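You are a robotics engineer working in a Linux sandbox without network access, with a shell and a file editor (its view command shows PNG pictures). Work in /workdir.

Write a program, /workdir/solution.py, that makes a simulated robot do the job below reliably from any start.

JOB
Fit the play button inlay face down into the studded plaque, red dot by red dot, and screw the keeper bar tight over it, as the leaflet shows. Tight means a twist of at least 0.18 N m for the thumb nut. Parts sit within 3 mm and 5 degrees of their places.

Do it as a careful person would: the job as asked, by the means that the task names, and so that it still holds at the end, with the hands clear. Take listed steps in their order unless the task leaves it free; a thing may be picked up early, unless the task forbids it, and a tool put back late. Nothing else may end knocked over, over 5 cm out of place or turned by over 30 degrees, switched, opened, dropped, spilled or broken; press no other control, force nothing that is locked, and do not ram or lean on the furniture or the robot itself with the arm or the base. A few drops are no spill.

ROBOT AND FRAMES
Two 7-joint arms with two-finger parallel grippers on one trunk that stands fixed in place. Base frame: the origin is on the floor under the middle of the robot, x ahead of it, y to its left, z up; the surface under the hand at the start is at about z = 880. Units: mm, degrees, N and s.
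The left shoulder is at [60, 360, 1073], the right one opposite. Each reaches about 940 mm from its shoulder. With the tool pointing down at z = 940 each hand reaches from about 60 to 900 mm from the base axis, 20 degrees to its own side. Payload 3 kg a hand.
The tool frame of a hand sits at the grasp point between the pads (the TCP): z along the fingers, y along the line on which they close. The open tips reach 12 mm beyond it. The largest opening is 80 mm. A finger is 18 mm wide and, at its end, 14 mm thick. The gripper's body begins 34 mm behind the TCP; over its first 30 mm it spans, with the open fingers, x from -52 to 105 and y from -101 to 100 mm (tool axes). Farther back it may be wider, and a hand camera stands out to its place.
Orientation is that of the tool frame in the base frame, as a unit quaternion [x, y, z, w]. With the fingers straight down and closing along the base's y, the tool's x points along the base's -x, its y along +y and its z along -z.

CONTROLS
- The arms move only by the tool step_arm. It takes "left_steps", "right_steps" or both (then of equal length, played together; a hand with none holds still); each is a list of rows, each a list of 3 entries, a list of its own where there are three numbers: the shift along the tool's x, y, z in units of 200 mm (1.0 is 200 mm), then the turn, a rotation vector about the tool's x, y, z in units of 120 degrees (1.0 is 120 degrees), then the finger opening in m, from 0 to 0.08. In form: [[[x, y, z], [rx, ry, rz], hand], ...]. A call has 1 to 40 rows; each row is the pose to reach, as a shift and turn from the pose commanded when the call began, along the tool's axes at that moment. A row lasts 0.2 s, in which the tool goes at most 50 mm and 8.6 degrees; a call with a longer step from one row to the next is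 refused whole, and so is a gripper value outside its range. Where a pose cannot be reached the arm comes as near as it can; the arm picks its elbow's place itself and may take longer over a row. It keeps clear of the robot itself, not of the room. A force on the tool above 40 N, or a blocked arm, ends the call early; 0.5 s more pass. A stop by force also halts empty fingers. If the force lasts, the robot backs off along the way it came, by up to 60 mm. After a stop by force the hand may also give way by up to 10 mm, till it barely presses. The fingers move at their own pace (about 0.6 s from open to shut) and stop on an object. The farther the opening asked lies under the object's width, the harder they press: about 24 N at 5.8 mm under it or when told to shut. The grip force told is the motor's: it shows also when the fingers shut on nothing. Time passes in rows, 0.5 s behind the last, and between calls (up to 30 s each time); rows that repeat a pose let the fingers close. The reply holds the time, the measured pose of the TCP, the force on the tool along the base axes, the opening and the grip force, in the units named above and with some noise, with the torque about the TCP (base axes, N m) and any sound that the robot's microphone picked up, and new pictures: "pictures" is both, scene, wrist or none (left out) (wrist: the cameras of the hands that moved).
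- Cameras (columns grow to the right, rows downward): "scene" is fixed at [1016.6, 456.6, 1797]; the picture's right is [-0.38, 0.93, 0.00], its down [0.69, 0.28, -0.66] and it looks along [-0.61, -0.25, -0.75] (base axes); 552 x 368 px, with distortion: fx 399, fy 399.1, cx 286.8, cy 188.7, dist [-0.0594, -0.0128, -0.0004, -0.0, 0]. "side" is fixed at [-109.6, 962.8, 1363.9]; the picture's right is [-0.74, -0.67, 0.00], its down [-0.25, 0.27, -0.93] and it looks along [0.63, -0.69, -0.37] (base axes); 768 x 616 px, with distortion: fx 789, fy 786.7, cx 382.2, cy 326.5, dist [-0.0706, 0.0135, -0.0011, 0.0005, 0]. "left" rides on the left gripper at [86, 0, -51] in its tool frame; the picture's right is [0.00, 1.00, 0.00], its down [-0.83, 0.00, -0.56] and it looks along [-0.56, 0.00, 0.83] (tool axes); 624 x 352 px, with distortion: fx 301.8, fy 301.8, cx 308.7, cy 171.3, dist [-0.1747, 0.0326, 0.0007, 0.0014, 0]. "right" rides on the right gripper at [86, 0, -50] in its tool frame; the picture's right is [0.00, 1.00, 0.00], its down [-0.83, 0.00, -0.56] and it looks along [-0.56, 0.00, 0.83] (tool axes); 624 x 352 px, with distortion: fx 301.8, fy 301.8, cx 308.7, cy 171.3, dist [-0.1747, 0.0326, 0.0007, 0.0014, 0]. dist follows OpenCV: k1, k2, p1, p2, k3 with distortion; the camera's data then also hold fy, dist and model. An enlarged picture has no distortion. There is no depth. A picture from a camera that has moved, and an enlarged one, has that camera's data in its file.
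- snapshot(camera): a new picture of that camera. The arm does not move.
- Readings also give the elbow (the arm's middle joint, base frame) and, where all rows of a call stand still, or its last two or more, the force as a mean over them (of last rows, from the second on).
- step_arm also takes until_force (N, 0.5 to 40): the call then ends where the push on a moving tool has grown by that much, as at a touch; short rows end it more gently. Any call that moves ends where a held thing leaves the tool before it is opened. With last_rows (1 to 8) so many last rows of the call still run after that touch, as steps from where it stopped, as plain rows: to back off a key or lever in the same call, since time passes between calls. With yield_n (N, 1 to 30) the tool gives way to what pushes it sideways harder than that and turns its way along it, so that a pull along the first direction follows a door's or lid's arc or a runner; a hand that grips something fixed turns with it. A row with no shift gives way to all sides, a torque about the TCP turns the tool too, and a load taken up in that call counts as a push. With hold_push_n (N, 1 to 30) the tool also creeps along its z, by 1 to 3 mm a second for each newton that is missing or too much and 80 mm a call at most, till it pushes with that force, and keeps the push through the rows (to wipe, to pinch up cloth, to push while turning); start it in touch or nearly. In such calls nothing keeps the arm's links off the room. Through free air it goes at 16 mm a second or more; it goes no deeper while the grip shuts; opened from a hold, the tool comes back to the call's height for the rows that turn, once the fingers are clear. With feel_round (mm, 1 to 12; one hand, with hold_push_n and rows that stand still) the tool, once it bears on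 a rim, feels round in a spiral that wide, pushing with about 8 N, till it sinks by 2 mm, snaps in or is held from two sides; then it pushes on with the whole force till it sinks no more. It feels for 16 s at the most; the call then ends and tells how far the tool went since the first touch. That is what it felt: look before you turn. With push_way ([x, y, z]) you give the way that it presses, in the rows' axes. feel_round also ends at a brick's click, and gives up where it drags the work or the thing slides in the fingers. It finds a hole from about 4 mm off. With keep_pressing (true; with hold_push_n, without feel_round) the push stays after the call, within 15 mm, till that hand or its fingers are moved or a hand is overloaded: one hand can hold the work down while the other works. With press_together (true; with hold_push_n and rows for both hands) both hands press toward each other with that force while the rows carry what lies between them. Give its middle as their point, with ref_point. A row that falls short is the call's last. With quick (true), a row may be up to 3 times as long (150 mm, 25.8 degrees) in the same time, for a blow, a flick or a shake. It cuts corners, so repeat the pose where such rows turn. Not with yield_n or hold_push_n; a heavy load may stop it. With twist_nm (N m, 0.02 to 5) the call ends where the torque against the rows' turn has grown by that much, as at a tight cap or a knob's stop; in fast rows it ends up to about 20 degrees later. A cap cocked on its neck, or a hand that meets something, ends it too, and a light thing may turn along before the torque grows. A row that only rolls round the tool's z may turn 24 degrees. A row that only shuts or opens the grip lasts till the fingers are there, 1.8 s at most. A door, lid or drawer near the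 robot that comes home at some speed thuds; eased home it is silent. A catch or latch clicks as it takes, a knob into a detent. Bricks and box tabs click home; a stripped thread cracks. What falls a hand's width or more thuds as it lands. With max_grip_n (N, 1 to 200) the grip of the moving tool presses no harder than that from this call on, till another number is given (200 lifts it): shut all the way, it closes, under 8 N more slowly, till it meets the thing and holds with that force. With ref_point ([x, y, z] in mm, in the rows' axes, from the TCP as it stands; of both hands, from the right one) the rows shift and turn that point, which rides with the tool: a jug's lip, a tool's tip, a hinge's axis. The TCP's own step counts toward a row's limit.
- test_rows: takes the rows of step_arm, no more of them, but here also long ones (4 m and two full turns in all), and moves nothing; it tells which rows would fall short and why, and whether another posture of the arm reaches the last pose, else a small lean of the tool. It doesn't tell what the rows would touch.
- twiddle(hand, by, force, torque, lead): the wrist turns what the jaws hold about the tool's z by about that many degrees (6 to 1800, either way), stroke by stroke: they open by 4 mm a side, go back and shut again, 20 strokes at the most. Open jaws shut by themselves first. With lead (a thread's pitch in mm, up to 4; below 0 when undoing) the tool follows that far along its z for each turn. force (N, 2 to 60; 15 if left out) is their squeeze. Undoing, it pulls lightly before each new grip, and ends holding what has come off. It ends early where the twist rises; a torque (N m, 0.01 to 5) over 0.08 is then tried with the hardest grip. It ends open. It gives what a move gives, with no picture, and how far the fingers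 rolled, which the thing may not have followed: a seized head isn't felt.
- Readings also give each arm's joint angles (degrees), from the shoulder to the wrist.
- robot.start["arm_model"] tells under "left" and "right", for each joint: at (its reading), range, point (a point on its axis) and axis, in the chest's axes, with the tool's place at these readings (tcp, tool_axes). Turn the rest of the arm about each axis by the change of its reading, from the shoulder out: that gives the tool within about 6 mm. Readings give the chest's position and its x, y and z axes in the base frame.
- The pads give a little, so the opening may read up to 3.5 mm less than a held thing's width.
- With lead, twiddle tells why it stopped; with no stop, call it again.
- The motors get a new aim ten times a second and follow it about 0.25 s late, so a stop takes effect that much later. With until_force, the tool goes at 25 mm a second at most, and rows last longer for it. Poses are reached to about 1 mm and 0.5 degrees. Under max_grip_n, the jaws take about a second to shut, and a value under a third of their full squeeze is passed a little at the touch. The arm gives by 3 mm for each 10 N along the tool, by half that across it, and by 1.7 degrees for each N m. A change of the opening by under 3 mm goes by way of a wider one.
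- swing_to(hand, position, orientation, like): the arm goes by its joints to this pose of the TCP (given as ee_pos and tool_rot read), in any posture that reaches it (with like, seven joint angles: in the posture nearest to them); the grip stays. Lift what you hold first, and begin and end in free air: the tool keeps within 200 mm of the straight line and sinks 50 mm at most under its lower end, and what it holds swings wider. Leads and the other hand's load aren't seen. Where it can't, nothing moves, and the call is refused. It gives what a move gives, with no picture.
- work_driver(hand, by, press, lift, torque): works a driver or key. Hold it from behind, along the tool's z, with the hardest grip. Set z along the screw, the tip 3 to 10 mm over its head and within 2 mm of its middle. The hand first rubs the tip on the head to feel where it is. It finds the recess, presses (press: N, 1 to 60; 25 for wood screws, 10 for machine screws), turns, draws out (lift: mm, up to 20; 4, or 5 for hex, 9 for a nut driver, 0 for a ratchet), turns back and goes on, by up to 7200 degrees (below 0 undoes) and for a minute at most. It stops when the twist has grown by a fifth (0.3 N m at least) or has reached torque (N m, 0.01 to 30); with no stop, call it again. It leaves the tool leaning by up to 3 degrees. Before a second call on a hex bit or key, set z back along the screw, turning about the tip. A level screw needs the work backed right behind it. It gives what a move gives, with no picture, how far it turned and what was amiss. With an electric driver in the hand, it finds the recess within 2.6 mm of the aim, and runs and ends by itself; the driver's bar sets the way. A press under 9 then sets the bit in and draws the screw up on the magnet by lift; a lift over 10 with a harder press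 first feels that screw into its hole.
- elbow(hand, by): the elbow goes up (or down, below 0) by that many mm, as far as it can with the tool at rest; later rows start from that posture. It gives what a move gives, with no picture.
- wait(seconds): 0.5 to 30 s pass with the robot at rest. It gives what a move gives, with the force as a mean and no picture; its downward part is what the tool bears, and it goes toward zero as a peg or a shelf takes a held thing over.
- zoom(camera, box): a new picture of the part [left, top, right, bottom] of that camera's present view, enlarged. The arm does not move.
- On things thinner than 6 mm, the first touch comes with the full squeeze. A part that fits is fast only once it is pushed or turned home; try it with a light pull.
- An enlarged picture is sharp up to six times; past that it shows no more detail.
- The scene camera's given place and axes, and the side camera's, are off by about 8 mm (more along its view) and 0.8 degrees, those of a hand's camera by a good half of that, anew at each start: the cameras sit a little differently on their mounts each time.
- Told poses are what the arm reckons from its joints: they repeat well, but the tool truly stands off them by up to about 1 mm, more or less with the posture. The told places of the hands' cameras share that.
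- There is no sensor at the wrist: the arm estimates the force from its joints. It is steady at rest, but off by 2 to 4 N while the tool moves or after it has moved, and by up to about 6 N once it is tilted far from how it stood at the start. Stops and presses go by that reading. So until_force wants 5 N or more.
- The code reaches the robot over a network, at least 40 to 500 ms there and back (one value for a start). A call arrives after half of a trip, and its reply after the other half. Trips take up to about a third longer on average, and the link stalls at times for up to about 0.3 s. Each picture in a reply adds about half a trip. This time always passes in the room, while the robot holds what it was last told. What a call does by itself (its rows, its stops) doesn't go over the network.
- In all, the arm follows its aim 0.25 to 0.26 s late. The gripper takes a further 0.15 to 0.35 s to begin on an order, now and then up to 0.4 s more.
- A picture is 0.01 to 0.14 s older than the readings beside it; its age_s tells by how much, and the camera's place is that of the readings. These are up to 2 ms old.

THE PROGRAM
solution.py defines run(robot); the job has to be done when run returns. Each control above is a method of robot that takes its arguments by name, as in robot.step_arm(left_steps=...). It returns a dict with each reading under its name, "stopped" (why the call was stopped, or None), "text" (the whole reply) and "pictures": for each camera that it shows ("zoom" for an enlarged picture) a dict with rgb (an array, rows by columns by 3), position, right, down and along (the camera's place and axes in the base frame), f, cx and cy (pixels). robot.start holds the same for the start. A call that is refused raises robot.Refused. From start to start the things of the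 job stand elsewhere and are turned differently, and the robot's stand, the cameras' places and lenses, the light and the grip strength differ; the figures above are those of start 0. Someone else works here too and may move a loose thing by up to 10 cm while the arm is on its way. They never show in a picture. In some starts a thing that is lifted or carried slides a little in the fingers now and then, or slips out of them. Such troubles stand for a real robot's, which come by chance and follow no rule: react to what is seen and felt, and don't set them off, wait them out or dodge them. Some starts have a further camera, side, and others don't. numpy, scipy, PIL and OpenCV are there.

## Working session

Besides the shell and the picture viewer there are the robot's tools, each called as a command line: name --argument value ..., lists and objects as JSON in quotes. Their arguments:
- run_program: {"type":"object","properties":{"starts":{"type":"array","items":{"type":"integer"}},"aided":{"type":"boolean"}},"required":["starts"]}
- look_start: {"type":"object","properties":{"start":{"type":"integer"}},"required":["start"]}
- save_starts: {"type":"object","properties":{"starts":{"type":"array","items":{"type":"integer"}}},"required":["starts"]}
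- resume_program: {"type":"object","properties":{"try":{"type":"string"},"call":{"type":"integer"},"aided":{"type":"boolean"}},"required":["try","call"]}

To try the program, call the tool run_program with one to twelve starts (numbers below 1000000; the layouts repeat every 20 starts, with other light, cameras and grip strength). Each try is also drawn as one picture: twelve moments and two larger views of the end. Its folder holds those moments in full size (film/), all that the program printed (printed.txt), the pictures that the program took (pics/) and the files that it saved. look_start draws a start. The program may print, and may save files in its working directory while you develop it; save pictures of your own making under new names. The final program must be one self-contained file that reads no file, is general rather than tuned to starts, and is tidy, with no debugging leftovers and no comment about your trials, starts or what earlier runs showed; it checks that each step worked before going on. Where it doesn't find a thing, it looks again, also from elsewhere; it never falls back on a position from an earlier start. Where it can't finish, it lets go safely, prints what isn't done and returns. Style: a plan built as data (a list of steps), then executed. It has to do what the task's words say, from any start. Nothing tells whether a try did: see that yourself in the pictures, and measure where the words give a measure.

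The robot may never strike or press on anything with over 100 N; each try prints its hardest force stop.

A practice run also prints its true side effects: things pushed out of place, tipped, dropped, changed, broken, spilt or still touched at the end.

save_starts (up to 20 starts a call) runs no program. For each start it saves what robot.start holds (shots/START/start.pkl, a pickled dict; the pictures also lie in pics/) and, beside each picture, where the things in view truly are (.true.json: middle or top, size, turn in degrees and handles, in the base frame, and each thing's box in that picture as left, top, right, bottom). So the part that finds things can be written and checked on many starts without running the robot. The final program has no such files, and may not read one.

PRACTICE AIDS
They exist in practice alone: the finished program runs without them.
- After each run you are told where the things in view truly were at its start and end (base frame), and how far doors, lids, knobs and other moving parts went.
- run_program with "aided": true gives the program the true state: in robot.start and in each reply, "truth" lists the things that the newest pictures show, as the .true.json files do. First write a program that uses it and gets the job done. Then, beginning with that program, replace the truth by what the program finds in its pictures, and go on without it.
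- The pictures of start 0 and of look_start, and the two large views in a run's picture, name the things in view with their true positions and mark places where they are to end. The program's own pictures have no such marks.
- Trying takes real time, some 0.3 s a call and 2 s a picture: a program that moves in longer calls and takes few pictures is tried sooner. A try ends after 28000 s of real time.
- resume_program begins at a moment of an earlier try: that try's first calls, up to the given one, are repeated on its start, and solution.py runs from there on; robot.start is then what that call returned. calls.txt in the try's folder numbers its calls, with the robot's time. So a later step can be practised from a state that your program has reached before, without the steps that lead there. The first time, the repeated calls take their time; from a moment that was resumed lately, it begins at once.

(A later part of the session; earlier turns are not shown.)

run_program --starts '[80,82,83,85,86,88,93,95,96,97]' --aided true

```text
start 80: the program ran to its end; ended at 113 s after 63 calls; force stops 0; side effects: none; picture: runs/016_start80/film.png
truly, at the start (base frame, mm): play button inlay middle [555.0, 195.0, 908.0], turned -90.0 degrees; keeper bar middle [568.0, -96.0, 899.0], turned 179.0 degrees; thumb nut middle [555.0, -236.0, 901.0], turned 50.0 degrees; thumb nut middle [462.0, -227.0, 901.0], turned -152.0 degrees; painted plaque middle [689.0, -473.0, 936.0], turned -90.0 degrees; paint pyramid middle [626.0, -430.0, 903.0], turned -91.0 degrees; paint pyramid middle [747.0, -420.0, 903.0], turned -52.0 degrees; paint pyramid middle [643.0, -535.0, 903.0], turned -79.0 degrees; paint pyramid middle [767.0, -534.0, 903.0],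 turned -82.0 degrees; studded plaque middle [555.0, 20.0, 918.0], turned -90.0 degrees; mixing cup middle [725.0, 115.0, 908.0], turned -90.0 degrees; button kit board middle [555.0, 20.0, 892.0], turned -90.0 degrees; resin mould middle [740.0, 275.0, 888.0], turned -90.0 degrees; cork mat middle [800.0, -75.0, 882.0], turned -89.0 degrees; glue gun switch middle [893.0, 165.0, 1001.0], slid to 0.0 (shut 0.0, open 8.0); lid middle [900.0, 285.0, 1008.0], turned -80.0 degrees
truly, at the end (base frame, mm): play button inlay middle [581.0, 20.0, 910.0], turned -90.0 degrees; keeper bar middle [568.0, -96.0, 899.0], turned 179.0 degrees; thumb nut middle [555.0, -236.0, 901.0], turned 50.0 degrees; thumb nut middle [462.0, -227.0, 901.0], turned -152.0 degrees; play button leaflet middle [563.0, 560.0, 1013.0], turned -85.0 degrees; paint pyramid middle [626.0, -430.0, 903.0], turned -91.0 degrees; painted plaque middle [689.0, -473.0, 936.0], turned -90.0 degrees; paint pyramid middle [643.0, -535.0, 903.0], turned -79.0 degrees; paint pyramid middle [747.0, -420.0, 903.0], turned -52.0 degrees; lid middle [735.0, 585.0, 936.0], turned -90.0 degrees
truly, parts that move: glue gun switch slides from 0 (shut) to 8 (open) mm: 0 at the start, 0 to 0 on the way, 0 at the end; glue gun trigger slides from 0 (shut) to 10 (open) mm: -0 at the start, -0 to -0 on the way, -0 at the end
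drop inlay
[65s] the inlay left the fingers; trying again
twists [] t 113.3 cpu 24

start 82: the program ran to its end; ended at 182 s after 74 calls; force stops 0; side effects: none; picture: runs/016_start82/film.png
truly, at the start (base frame, mm): play button inlay middle [555.0, 145.0, 908.0], turned -90.0 degrees; keeper bar middle [644.0, -226.0, 899.0], turned 165.0 degrees; thumb nut middle [473.0, -238.0, 901.0], turned 30.0 degrees; thumb nut middle [490.0, -326.0, 886.0], turned 78.0 degrees; paint pyramid middle [626.0, -480.0, 903.0], turned -91.0 degrees; painted plaque middle [689.0, -523.0, 936.0], turned -90.0 degrees; paint pyramid middle [748.0, -470.0, 903.0], turned -52.0 degrees; paint pyramid middle [643.0, -585.0, 903.0], turned -79.0 degrees; studded plaque middle [555.0, -30.0, 918.0], turned -90.0 degrees; button kit board middle [555.0, -30.0, 892.0], turned -90.0 degrees; paint pyramid middle [767.0, -584.0, 903.0], turned -82.0 degrees; cork mat middle [800.0, -125.0, 882.0], turned -88.0 degrees
truly, at the end (base frame, mm): play button inlay middle [581.0, 49.0, 929.0], turned -100.0 degrees; keeper bar middle [644.0, -226.0, 899.0], turned 165.0 degrees; thumb nut middle [473.0, -238.0, 901.0], turned 30.0 degrees; thumb nut middle [490.0, -326.0, 886.0], turned 78.0 degrees; play button leaflet middle [559.0, 480.0, 1013.0], turned -95.0 degrees; paint pyramid middle [626.0, -480.0, 903.0], turned -91.0 degrees; painted plaque middle [689.0, -523.0, 936.0], turned -90.0 degrees; lid middle [735.0, 535.0, 936.0], turned -90.0 degrees; paint pyramid middle [643.0, -585.0, 903.0], turned -79.0 degrees; paint pyramid middle [748.0, -470.0, 903.0], turned -52.0 degrees
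truly, parts that move: glue gun switch slides from 0 (shut) to 8 (open) mm: 0 at the start, 0 to 0 on the way, 0 at the end; glue gun trigger slides from 0 (shut) to 10 (open) mm: -0 at the start, -0 to -0 on the way, -0 at the end
drop inlay
[72s] the inlay left the fingers; trying again
[169s] Stopped: the inlay is not to be seen. Not done: fit the inlay into the pocket
twists [] t 181.4 cpu 52

start 83: the program ran to its end; ended at 230 s after 108 calls; force stops 0; side effects: none; picture: runs/016_start83/film.png
truly, at the start (base frame, mm): play button inlay middle [505.0, 95.0, 908.0], turned -90.0 degrees; keeper bar middle [552.0, -216.0, 899.0], turned -17.0 degrees; thumb nut middle [402.0, -274.0, 901.0], turned 118.0 degrees; thumb nut middle [524.0, -354.0, 886.0], turned -40.0 degrees; studded plaque middle [505.0, -80.0, 918.0], turned -90.0 degrees; button kit board middle [505.0, -80.0, 892.0], turned -90.0 degrees; mixing cup middle [675.0, 15.0, 908.0], turned -90.0 degrees; resin mould middle [690.0, 175.0, 888.0], turned -90.0 degrees; paint pyramid middle [576.0, -530.0, 903.0], turned -91.0 degrees; glue gun switch middle [843.0, 65.0, 1001.0], slid to 0.0 (shut 0.0, open 8.0); painted plaque middle [639.0, -573.0, 936.0], turned -90.0 degrees; hot glue gun middle [824.0, 65.0, 949.0], turned 180.0 degrees; glue gun trigger middle [829.0, 65.0, 935.0], slid to -0.0 (shut 0.0, open 10.0); lid middle [850.0, 185.0, 1008.0], turned -80.0 degrees; play button leaflet middle [506.0, 417.0, 1013.0], turned -90.0 degrees
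truly, at the end (base frame, mm): play button inlay middle [531.0, -80.0, 910.0], turned -90.0 degrees; keeper bar middle [552.0, -216.0, 899.0], turned -17.0 degrees; thumb nut middle [402.0, -274.0, 901.0], turned 118.0 degrees; thumb nut middle [524.0, -354.0, 886.0], turned -40.0 degrees; play button leaflet middle [506.0, 420.0, 1013.0], turned -90.0 degrees; paint pyramid middle [576.0, -530.0, 903.0], turned -91.0 degrees; lid middle [685.0, 485.0, 936.0], turned -90.0 degrees; painted plaque middle [639.0, -573.0, 936.0], turned -90.0 degrees; glitter jar middle [685.0, 485.0, 909.0], turned -90.0 degrees; paint pyramid middle [698.0, -520.0, 903.0], turned -52.0 degrees; paint pyramid middle [593.0, -635.0, 903.0], turned -79.0 degrees
truly, parts that move: glue gun switch slides from 0 (shut) to 8 (open) mm: 0 at the start, 0 to 0 on the way, 0 at the end; glue gun trigger slides from 0 (shut) to 10 (open) mm: -0 at the start, -0 to -0 on the way, -0 at the end; resin scale tare button slides from 0 (shut) to 2 (open) mm: -0 at the start, -0 to -0 on the way, -0 at the end
drop inlay
[73s] the inlay left the fingers; trying again
twists [] t 229.4 cpu 58

start 85: the program ran to its end; ended at 172 s after 75 calls; force stops 0; side effects: none; picture: runs/016_start85/film.png
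truly, at the start (base frame, mm): play button inlay middle [505.0, 195.0, 908.0], turned -90.0 degrees; keeper bar middle [505.0, -115.0, 899.0], turned 0.0 degrees; thumb nut middle [401.0, -170.0, 901.0], turned -68.0 degrees; thumb nut middle [568.0, -239.0, 901.0], turned -34.0 degrees; paint pyramid middle [576.0, -430.0, 903.0], turned -91.0 degrees; studded plaque middle [505.0, 20.0, 918.0], turned -90.0 degrees; button kit board middle [505.0, 20.0, 892.0], turned -90.0 degrees; painted plaque middle [639.0, -473.0, 936.0], turned -90.0 degrees; mixing cup middle [675.0, 115.0, 908.0], turned -90.0 degrees; paint pyramid middle [593.0, -535.0, 903.0], turned -79.0 degrees; paint pyramid middle [698.0, -420.0, 903.0], turned -52.0 degrees; glue gun switch middle [843.0, 165.0, 1001.0], slid to 0.0 (shut 0.0, open 8.0); resin mould middle [690.0, 275.0, 888.0], turned -90.0 degrees; paint pyramid middle [717.0, -534.0, 903.0], turned -82.0 degrees; hot glue gun middle [824.0, 165.0, 949.0], turned 180.0 degrees; glue gun trigger middle [829.0, 165.0, 935.0], slid to -0.0 (shut 0.0, open 10.0)
truly, at the end (base frame, mm): play button inlay middle [527.0, 52.0, 929.0], turned -49.0 degrees; keeper bar middle [505.0, -115.0, 899.0], turned 0.0 degrees; thumb nut middle [401.0, -170.0, 901.0], turned -68.0 degrees; thumb nut middle [568.0, -239.0, 901.0], turned -34.0 degrees; play button leaflet middle [511.0, 533.0, 1013.0], turned -98.0 degrees; painted plaque middle [639.0, -473.0, 936.0], turned -90.0 degrees; paint pyramid middle [576.0, -430.0, 903.0], turned -91.0 degrees; paint pyramid middle [593.0, -535.0, 903.0], turned -79.0 degrees; paint pyramid middle [698.0, -420.0, 903.0], turned -52.0 degrees; lid middle [685.0, 585.0, 936.0], turned -90.0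 degrees; resin mould middle [690.0, 275.0, 888.0], turned -90.0 degrees; paint pyramid middle [717.0, -534.0, 903.0], turned -82.0 degrees; glitter jar middle [685.0, 585.0, 909.0], turned -90.0 degrees
truly, parts that move: glue gun switch slides from 0 (shut) to 8 (open) mm: 0 at the start, 0 to 0 on the way, 0 at the end; glue gun trigger slides from 0 (shut) to 10 (open) mm: -0 at the start, -0 to -0 on the way, -0 at the end
drop inlay
[70s] the inlay left the fingers; trying again
[165s] Stopped: the inlay is not to be seen. Not done: fit the inlay into the pocket
twists [] t 172.0 cpu 55

start 86: the program ran to its end; ended at 155 s after 84 calls; force stops 0; side effects: none; picture: runs/016_start86/film.png
truly, at the start (base frame, mm): play button inlay middle [655.0, 195.0, 908.0], turned -90.0 degrees; keeper bar middle [655.0, -115.0, 899.0], turned 0.0 degrees; thumb nut middle [758.0, -257.0, 886.0], turned 5.0 degrees; thumb nut middle [570.0, -180.0, 901.0], turned -55.0 degrees; studded plaque middle [655.0, 20.0, 918.0], turned -90.0 degrees; paint pyramid middle [726.0, -430.0, 903.0], turned -91.0 degrees; mixing cup middle [825.0, 115.0, 908.0], turned -90.0 degrees; button kit board middle [655.0, 20.0, 892.0], turned -90.0 degrees; resin mould middle [840.0, 275.0, 888.0], turned -90.0 degrees; glue gun switch middle [993.0, 165.0, 1001.0], slid to 0.0 (shut 0.0, open 8.0); painted plaque middle [789.0, -473.0, 936.0], turned -90.0 degrees; lid middle [1000.0, 285.0, 1008.0], turned -80.0 degrees; play button leaflet middle [648.0, 512.0, 1013.0], turned -87.0 degrees; hot glue gun middle [974.0, 165.0, 949.0], turned 180.0 degrees; paint pyramid middle [743.0, -535.0, 903.0], turned -79.0 degrees; glue gun trigger middle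 [979.0, 165.0, 935.0], slid to -0.0 (shut 0.0, open 10.0)
truly, at the end (base frame, mm): play button inlay middle [681.0, 19.0, 910.0], turned -90.0 degrees; keeper bar middle [655.0, -115.0, 899.0], turned 0.0 degrees; thumb nut middle [758.0, -257.0, 886.0], turned 5.0 degrees; thumb nut middle [570.0, -180.0, 901.0], turned -55.0 degrees; play button leaflet middle [652.0, 520.0, 1013.0], turned -86.0 degrees; paint pyramid middle [726.0, -430.0, 903.0], turned -91.0 degrees; painted plaque middle [789.0, -473.0, 936.0], turned -90.0 degrees
truly, parts that move: glue gun switch slides from 0 (shut) to 8 (open) mm: 0 at the start, 0 to 0 on the way, 0 at the end; glue gun trigger slides from 0 (shut) to 10 (open) mm: -0 at the start, -0 to -0 on the way, -0 at the end
drop inlay
[71s] the inlay left the fingers; trying again
[106s] the inlay is not seen clearly in the fingers; trying again
twists [] t 154.8 cpu 24

start 88: the program ran to its end; ended at 166 s after 67 calls; force stops 0; side effects: none; picture: runs/016_start88/film.png
truly, at the start (base frame, mm): play button inlay middle [605.0, 145.0, 908.0], turned -90.0 degrees; keeper bar middle [654.0, -258.0, 899.0], turned -94.0 degrees; thumb nut middle [729.0, -242.0, 886.0], turned -74.0 degrees; thumb nut middle [549.0, -333.0, 886.0], turned 48.0 degrees; studded plaque middle [605.0, -30.0, 918.0], turned -90.0 degrees; button kit board middle [605.0, -30.0, 892.0], turned -90.0 degrees; mixing cup middle [775.0, 65.0, 908.0], turned -90.0 degrees; paint pyramid middle [676.0, -480.0, 903.0], turned -91.0 degrees; painted plaque middle [739.0, -523.0, 936.0], turned -90.0 degrees; resin mould middle [790.0, 225.0, 888.0], turned -90.0 degrees; paint pyramid middle [798.0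, -470.0, 903.0], turned -52.0 degrees; paint pyramid middle [693.0, -585.0, 903.0], turned -79.0 degrees; glue gun switch middle [943.0, 115.0, 1001.0], slid to 0.0 (shut 0.0, open 8.0); glue gun trigger middle [929.0, 115.0, 935.0], slid to -0.0 (shut 0.0, open 10.0); hot glue gun middle [924.0, 115.0, 949.0], turned 180.0 degrees; lid middle [950.0, 235.0, 1008.0], turned -80.0 degrees
truly, at the end (base frame, mm): play button inlay middle [631.0, -30.0, 910.0], turned -90.0 degrees; keeper bar middle [654.0, -258.0, 899.0], turned -94.0 degrees; thumb nut middle [729.0, -242.0, 886.0], turned -74.0 degrees; thumb nut middle [549.0, -333.0, 886.0], turned 48.0 degrees; play button leaflet middle [633.0, 521.0, 1013.0], turned -93.0 degrees; paint pyramid middle [676.0, -480.0, 903.0], turned -91.0 degrees; painted plaque middle [739.0, -523.0, 936.0], turned -90.0 degrees; paint pyramid middle [693.0, -585.0, 903.0], turned -79.0 degrees
truly, parts that move: glue gun switch slides from 0 (shut) to 8 (open) mm: 0 at the start, 0 to 0 on the way, 0 at the end; glue gun trigger slides from 0 (shut) to 10 (open) mm: -0 at the start, -0 to -0 on the way, -0 at the end
drop inlay
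[71s] the inlay left the fingers; trying again
[155s] Stopped: the inlay is not to be seen. Not done: fit the inlay into the pocket
twists [] t 166.0 cpu 53

start 93: the program ran to its end; ended at 186 s after 94 calls; force stops 0; side effects: none; picture: runs/016_start93/film.png
truly, at the start (base frame, mm): play button inlay middle [505.0, 145.0, 908.0], turned -90.0 degrees; keeper bar middle [505.0, -165.0, 899.0], turned 0.0 degrees; thumb nut middle [416.0, -261.0, 901.0], turned -45.0 degrees; thumb nut middle [571.0, -309.0, 886.0], turned -23.0 degrees; mixing cup middle [675.0, 65.0, 908.0], turned -90.0 degrees; glue gun switch middle [843.0, 115.0, 1001.0], slid to 0.0 (shut 0.0, open 8.0); studded plaque middle [505.0, -30.0, 918.0], turned -90.0 degrees; button kit board middle [505.0, -30.0, 892.0], turned -90.0 degrees; hot glue gun middle [824.0, 115.0, 949.0], turned 180.0 degrees; resin mould middle [690.0, 225.0, 888.0], turned -90.0 degrees; glue gun trigger middle [829.0, 115.0, 935.0], slid to -0.0 (shut 0.0, open 10.0); lid middle [850.0, 235.0, 1008.0], turned -80.0 degrees; paint pyramid middle [576.0, -480.0, 903.0], turned -91.0 degrees; resin bottle middle [850.0, 235.0, 946.0], turned -80.0 degrees; painted plaque middle [639.0, -523.0, 936.0], turned -90.0 degrees; cork mat middle [750.0, -125.0, 882.0], turned -88.0 degrees
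truly, at the end (base frame, mm): play button inlay middle [531.0, -30.0, 910.0], turned -90.0 degrees; keeper bar middle [530.0, -30.0, 920.0], turned 90.0 degrees; thumb nut middle [416.0, -261.0, 901.0], turned -45.0 degrees; thumb nut middle [571.0, -309.0, 886.0], turned -23.0 degrees; play button leaflet middle [501.0, 502.0, 1013.0], turned -92.0 degrees; painted plaque middle [639.0, -523.0, 936.0], turned -90.0 degrees; paint pyramid middle [576.0, -480.0, 903.0], turned -91.0 degrees; lid middle [685.0, 535.0, 936.0], turned -90.0 degrees; paint pyramid middle [593.0, -585.0, 903.0], turned -79.0 degrees; paint pyramid middle [698.0, -470.0, 903.0], turned -52.0 degrees; glitter jar middle [685.0, 535.0, 909.0], turned -90.0 degrees
truly, parts that move: glue gun switch slides from 0 (shut) to 8 (open) mm: 0 at the start, 0 to 0 on the way, 0 at the end; glue gun trigger slides from 0 (shut) to 10 (open) mm: -0 at the start, -0 to -0 on the way, -0 at the end
drop keeper bar
[129s] the keeper bar left the fingers; trying again
twists [] t 185.5 cpu 32

start 95: the program ran to its end; ended at 215 s after 113 calls; force stops 0; side effects: none; picture: runs/016_start95/film.png
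truly, at the start (base frame, mm): play button inlay middle [605.0, 245.0, 908.0], turned -90.0 degrees; keeper bar middle [553.0, -119.0, 899.0], turned -115.0 degrees; thumb nut middle [595.0, 174.0, 901.0], turned 96.0 degrees; thumb nut middle [660.0, -43.0, 901.0], turned 157.0 degrees; paint pyramid middle [676.0, -380.0, 903.0], turned -91.0 degrees; painted plaque middle [739.0, -423.0, 936.0], turned -90.0 degrees; paint pyramid middle [798.0, -370.0, 903.0], turned -52.0 degrees; paint pyramid middle [693.0, -485.0, 903.0], turned -79.0 degrees; studded plaque middle [605.0, 70.0, 918.0], turned -90.0 degrees; play button leaflet middle [609.0, 607.0, 1013.0], turned -91.0 degrees; button kit board middle [605.0, 70.0, 892.0], turned -90.0 degrees; resin mould middle [790.0, 325.0, 888.0], turned -90.0 degrees; mixing cup middle [775.0, 165.0, 908.0], turned -90.0 degrees; paint pyramid middle [817.0, -484.0, 903.0], turned -82.0 degrees; cork mat middle [850.0, -25.0, 882.0], turned -89.0 degrees
truly, at the end (base frame, mm): play button inlay middle [631.0, 165.0, 923.0], turned -103.0 degrees; keeper bar middle [553.0, -119.0, 899.0], turned -115.0 degrees; thumb nut middle [595.0, 174.0, 901.0], turned 95.0 degrees; thumb nut middle [660.0, -43.0, 901.0], turned 157.0 degrees; play button leaflet middle [609.0, 607.0, 1013.0], turned -91.0 degrees; paint pyramid middle [676.0, -380.0, 903.0], turned -91.0 degrees; painted plaque middle [739.0, -423.0, 936.0], turned -90.0 degrees; paint pyramid middle [693.0, -485.0, 903.0], turned -79.0 degrees
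truly, parts that move: glue gun switch slides from 0 (shut) to 8 (open) mm: 0 at the start, 0 to 0 on the way, 0 at the end; glue gun trigger slides from 0 (shut) to 10 (open) mm: -0 at the start, -0 to -0 on the way, -0 at the end
[62s] the inlay left the fingers; trying again
[93s] the inlay is not seen clearly in the fingers; trying again
[121s] the inlay left the fingers; trying again
[205s] Stopped: the inlay is not to be seen. Not done: fit the inlay into the pocket; lay the keeper bar over the studs
twists [] t 215.0 cpu 65

start 96: the program ran to its end; ended at 231 s after 136 calls; force stops 0; side effects: none; picture: runs/016_start96/film.png
truly, at the start (base frame, mm): play button inlay middle [605.0, 95.0, 908.0], turned -90.0 degrees; keeper bar middle [637.0, -274.0, 899.0], turned -170.0 degrees; thumb nut middle [503.0, -305.0, 901.0], turned -136.0 degrees; thumb nut middle [624.0, -350.0, 890.0], turned 140.0 degrees; mixing cup middle [775.0, 15.0, 908.0], turned -90.0 degrees; resin mould middle [790.0, 175.0, 888.0], turned -90.0 degrees; glue gun switch middle [943.0, 65.0, 1001.0], slid to 0.0 (shut 0.0, open 8.0); studded plaque middle [605.0, -80.0, 918.0], turned -90.0 degrees; lid middle [950.0, 185.0, 1008.0], turned -80.0 degrees; button kit board middle [605.0, -80.0, 892.0], turned -90.0 degrees; hot glue gun middle [924.0, 65.0, 949.0], turned 180.0 degrees; glue gun trigger middle [929.0, 65.0, 935.0], slid to -0.0 (shut 0.0, open 10.0); play button leaflet middle [620.0, 441.0, 1013.0], turned -86.0 degrees; paint pyramid middle [676.0, -530.0, 903.0], turned -91.0 degrees; resin bottle middle [950.0, 185.0, 946.0], turned -80.0 degrees
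truly, at the end (base frame, mm): play button inlay middle [631.0, -81.0, 910.0], turned -90.0 degrees; keeper bar middle [630.0, -80.0, 920.0], turned -91.0 degrees; thumb nut middle [630.0, -138.0, 937.0], turned -8.0 degrees; thumb nut middle [624.0, -350.0, 890.0], turned 140.0 degrees; play button leaflet middle [620.0, 441.0, 1013.0], turned -86.0 degrees; paint pyramid middle [676.0, -530.0, 903.0], turned -91.0 degrees; painted plaque middle [739.0, -573.0, 936.0], turned -90.0 degrees; lid middle [785.0, 485.0, 936.0], turned -90.0 degrees
truly, parts that move: glue gun switch slides from 0 (shut) to 8 (open) mm: 0 at the start, 0 to 0 on the way, 0 at the end; glue gun trigger slides from 0 (shut) to 10 (open) mm: -0 at the start, -0 to -0 on the way, -0 at the end
drop thumb nut
[162s] the thumb nut left the fingers; trying again
[188s] the thumb nut left the fingers; trying again
twists [] t 231.4 cpu 31

start 97: the program ran to its end; ended at 1489 s after 685 calls; force stops 0; side effects: none; picture: runs/016_start97/film.png
truly, at the start (base frame, mm): play button inlay middle [555.0, 95.0, 908.0], turned -90.0 degrees; keeper bar middle [595.0, -254.0, 899.0], turned -128.0 degrees; thumb nut middle [511.0, -331.0, 901.0], turned 66.0 degrees; thumb nut middle [475.0, -282.0, 901.0], turned -28.0 degrees; mixing cup middle [725.0, 15.0, 908.0], turned -90.0 degrees; studded plaque middle [555.0, -80.0, 918.0], turned -90.0 degrees; button kit board middle [555.0, -80.0, 892.0], turned -90.0 degrees; resin mould middle [740.0, 175.0, 888.0], turned -90.0 degrees; glue gun switch middle [893.0, 65.0, 1001.0], slid to 0.0 (shut 0.0, open 8.0); lid middle [900.0, 185.0, 1008.0], turned -80.0 degrees; hot glue gun middle [874.0, 65.0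, 949.0], turned 180.0 degrees; glue gun trigger middle [879.0, 65.0, 935.0], slid to -0.0 (shut 0.0, open 10.0); paint pyramid middle [626.0, -530.0, 903.0], turned -91.0 degrees; painted plaque middle [689.0, -573.0, 936.0], turned -90.0 degrees; resin bottle middle [900.0, 185.0, 946.0], turned -80.0 degrees; play button leaflet middle [535.0, 431.0, 1013.0], turned -90.0 degrees
truly, at the end (base frame, mm): play button inlay middle [581.0, -80.0, 910.0], turned -90.0 degrees; keeper bar middle [582.0, -81.0, 920.0], turned -90.0 degrees; thumb nut middle [498.0, -82.0, 920.0], turned -125.0 degrees; thumb nut middle [581.0, -137.0, 935.0], turned 102.0 degrees; play button leaflet middle [535.0, 431.0, 1013.0], turned -90.0 degrees; paint pyramid middle [626.0, -530.0, 903.0], turned -91.0 degrees; painted plaque middle [689.0, -573.0, 936.0], turned -90.0 degrees; lid middle [735.0, 485.0, 936.0], turned -90.0 degrees; glitter jar middle [735.0, 485.0, 909.0], turned -90.0 degrees; paint pyramid middle [643.0, -635.0, 903.0], turned -79.0 degrees; paint pyramid middle [747.0, -520.0, 903.0], turned -52.0 degrees
truly, parts that move: glue gun switch slides from 0 (shut) to 8 (open) mm: 0 at the start, 0 to 0 on the way, 0 at the end; glue gun trigger slides from 0 (shut) to 10 (open) mm: -0 at the start, -0 to -0 on the way, -0 at the end
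drop thumb nut
[174s] the thumb nut left the fingers; trying again
[1483s] Stopped: the thumb nut could not be put in place. Not done: put a nut on the right stud
twists [] t 1489.3 cpu 83
```

```bash
cd /workdir; cat > S <<'E'
#!/bin/bash
# S run t0 t1 : vision-only log
./LL runs/$1 $2 $3 | sed -E "s/ \['head pan[^]]*\]'\]//" | grep -E "TRUE|FIT|##|DROP|scan $4|take>|ST " | grep -v "plaque \[" | sed -E "s/\('(${5:-zzz})', \[[^]]*\][^)]*\),? ?//g" | awk '/TRUE/{if($0==p)next; p=$0}1' | cut -c1-150
E
chmod +x S; for s in 82 95; do echo == $s; ./S 016_start$s 55 135 inlay "nut|bar" | head -38; done
```

```text
== 82
   TRUE [('lay', [555, 145, 908], -90, 0), ]
   FIT4 c27 pick>confirm inlay [555.5 144.8 907.9] yaw 90.1 tilt 0.2 q 0.91 s 75
   FIT5 c30 pick>confirm inlay [555.5 144.8 907.9] yaw 90.0 tilt 0.2 q 0.91 s 75
31 pick>take>fingers l 65.2 [554.7, 145.2, 916.5] yaw -90 tl 0 Fz 0.6 op 53.2 43.9 
   TRUE [('lay', [554, 145, 963], -90, 0), ]
   FIT6 c34 measure_load inlay [554.6 144.8 963.3] yaw 90.0 tilt 0.1 q 0.82 s 63
   DROP at row 2
## the inlay left the fingers; trying again
   TRUE [('lay', [581, 49, 929], -100, 47), ]
   scan inlay [(1.03, [584, 40], 85), (0.68, [592, -28], 75), (0.63, [728, 218], -90)]
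   scan inlay [(0.9, [582, 39], 90), (0.65, [594, -27], 90), (0.59, [512, 17], 180)]
   scan inlay [(0.7, [580, 48], 75)]
   scan inlay [(0.98, [584, 40], 85), (0.69, [592, -28], 75), (0.63, [728, 218], -90)]
   scan inlay [(0.86, [582, 39], 90), (0.66, [590, -25], 80), (0.59, [512, 17], 180)]
   scan inlay [(0.71, [600, 34], -30)]
   scan inlay [(0.71, [598, 32], -15)]
   FIT7 c47 find>inspect inlay [600.8  34.6 894.6] yaw -23.2 tilt 12.2 q 0.10 s -25
   scan inlay [(0.81, [641, 37], -95), (0.75, [729, 213], -90), (0.69, [599, -25], 90)]
   scan inlay [(0.78, [590, -32], 80), (0.71, [636, 26], -95), (0.62, [512, 8], 0)]
   scan inlay [(0.84, [637, 39], -90), (0.77, [747, 213], 90), (0.73, [597, -27], 90)]
   scan inlay [(0.79, [636, 30], -90), (0.75, [592, -32], 80), (0.46, [570, 58], 165)]
   scan inlay [(0.8, [597, 43], -20), (0.68, [737, 197], 5), (0.6, [623, -23], 125)]
   scan inlay [(0.77, [596, -40], 90), (0.73, [638, 22], -95), (0.63, [512, 4], 0)]
== 95
   TRUE [('lay', [605, 245, 908], -90, 0), ]
   FIT5 c30 pick>confirm inlay [604.7 244.9 907.6] yaw 90.0 tilt 0.3 q 0.91 s 74
31 pick>take>fingers l 57.2 [603.9, 245, 916.5] yaw -90 tl 0 Fz -0.8 op 53.4 31.9 
   TRUE [('lay', [604, 245, 959], -90, 0), ]
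   FIT6 c34 measure_load inlay [603.1 244.7 958.9] yaw 90.0 tilt 0.4 q 0.77 s 54
35 insert>tr l 62.1 [629.2, 70.2, 971.4] yaw -90 tl 0 Fz -0.1 op 0.0 0.2 ['ST 7  the held thing left the tool; the commanded pose is now the measured 
## the inlay left the fingers; trying again
   TRUE [('lay', [631, 73, 920], -89, 13), ]
   scan inlay [(0.98, [631, 63], 90), (0.61, [775, 319], 90), (0.58, [661, 135], -50)]
   scan inlay [(0.86, [629, 72], 90), (0.52, [547, 102], 90), (0.52, [563, 34], 180)]
   scan inlay [(0.86, [637, 79], 95)]
   scan inlay [(0.83, [653, 79], 85)]
   FIT7 c43 find>inspect inlay [630.   72.8 919.9] yaw 91.6 tilt 13.6 q 0.80 s 131
   FIT8 c46 pick>confirm inlay [630.3  72.9 919.7] yaw 91.6 tilt 13.9 q 0.77 s 57
   FIT9 c49 pick>confirm inlay [630.3  72.8 919.8] yaw 91.6 tilt 13.9 q 0.75 s 54
50 pick>take>fingers l 90.5 [629.9, 73.1, 928.8] yaw -88 tl 0 Fz 1 op 53.8 32.0 
   TRUE [('lay', [630, 72, 962], -88, 13), ]
   FIT10 c53 measure_load inlay [631.8  75.4 960.9] yaw 91.7 tilt 7.2 q 0.42 s 14
   FIT11 c53 measure_load inlay [631.8  75.4 960.9] yaw 91.7 tilt 7.2 q 0.42 s 14
## the inlay is not seen clearly in the fingers; trying again
56 let_go>set_down>feel l 99.2 [604.7, 246.6, 921.2] yaw -90 tl 7 Fz -0.8 op 53.8 32.1 ["ST 7  FORCE
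   TRUE [('lay', [606, 245, 908], -90, 0), ]
   scan inlay [(1.42, [604, 247], 90)]
   scan inlay [(1.44, [604, 243], 90)]
   FIT12 c62 find>inspect inlay [605.3 245.9 908. ] yaw 90.2 tilt 0.6 q 0.92 s 147
   FIT13 c65 pick>confirm inlay [605.6 245.3 907.7] yaw 90.1 tilt 0.4 q 0.91 s 74
   FIT14 c68 pick>confirm inlay [605.5 245.1 907.6] yaw 90.1 tilt 0.4 q 0.91 s 74
69 pick>take>fingers l 115.9 [605.7, 245.2, 916.6] yaw -90 tl 0 Fz -1.9 op 53.4 32.0 
   TRUE [('lay', [606, 245, 962], -90, 0), ]
   FIT15 c72 measure_load inlay [605.1 245.1 961.8] yaw 90.1 tilt 0.4 q 0.77 s 54
73 insert>tr l 121.0 [629.8, 69.1, 970.6] yaw -90 tl 0 Fz -0.3 op 0.0 25.1 ['ST 7  the held thing left the tool; the commanded pose is now the measure
## the inlay left the fingers; trying again
   TRUE [('lay', [631, 165, 923], -103, 35), ]
   scan inlay [(1.11, [633, 161], 80), (0.78, [641, 73], 75), (0.66, [689, 129], -95)]
   scan inlay [(0.91, [629, 160], 85), (0.71, [637, 80], 75), (0.55, [559, 34], 180)]
   scan inlay [(1.04, [635, 161], 85)]
```

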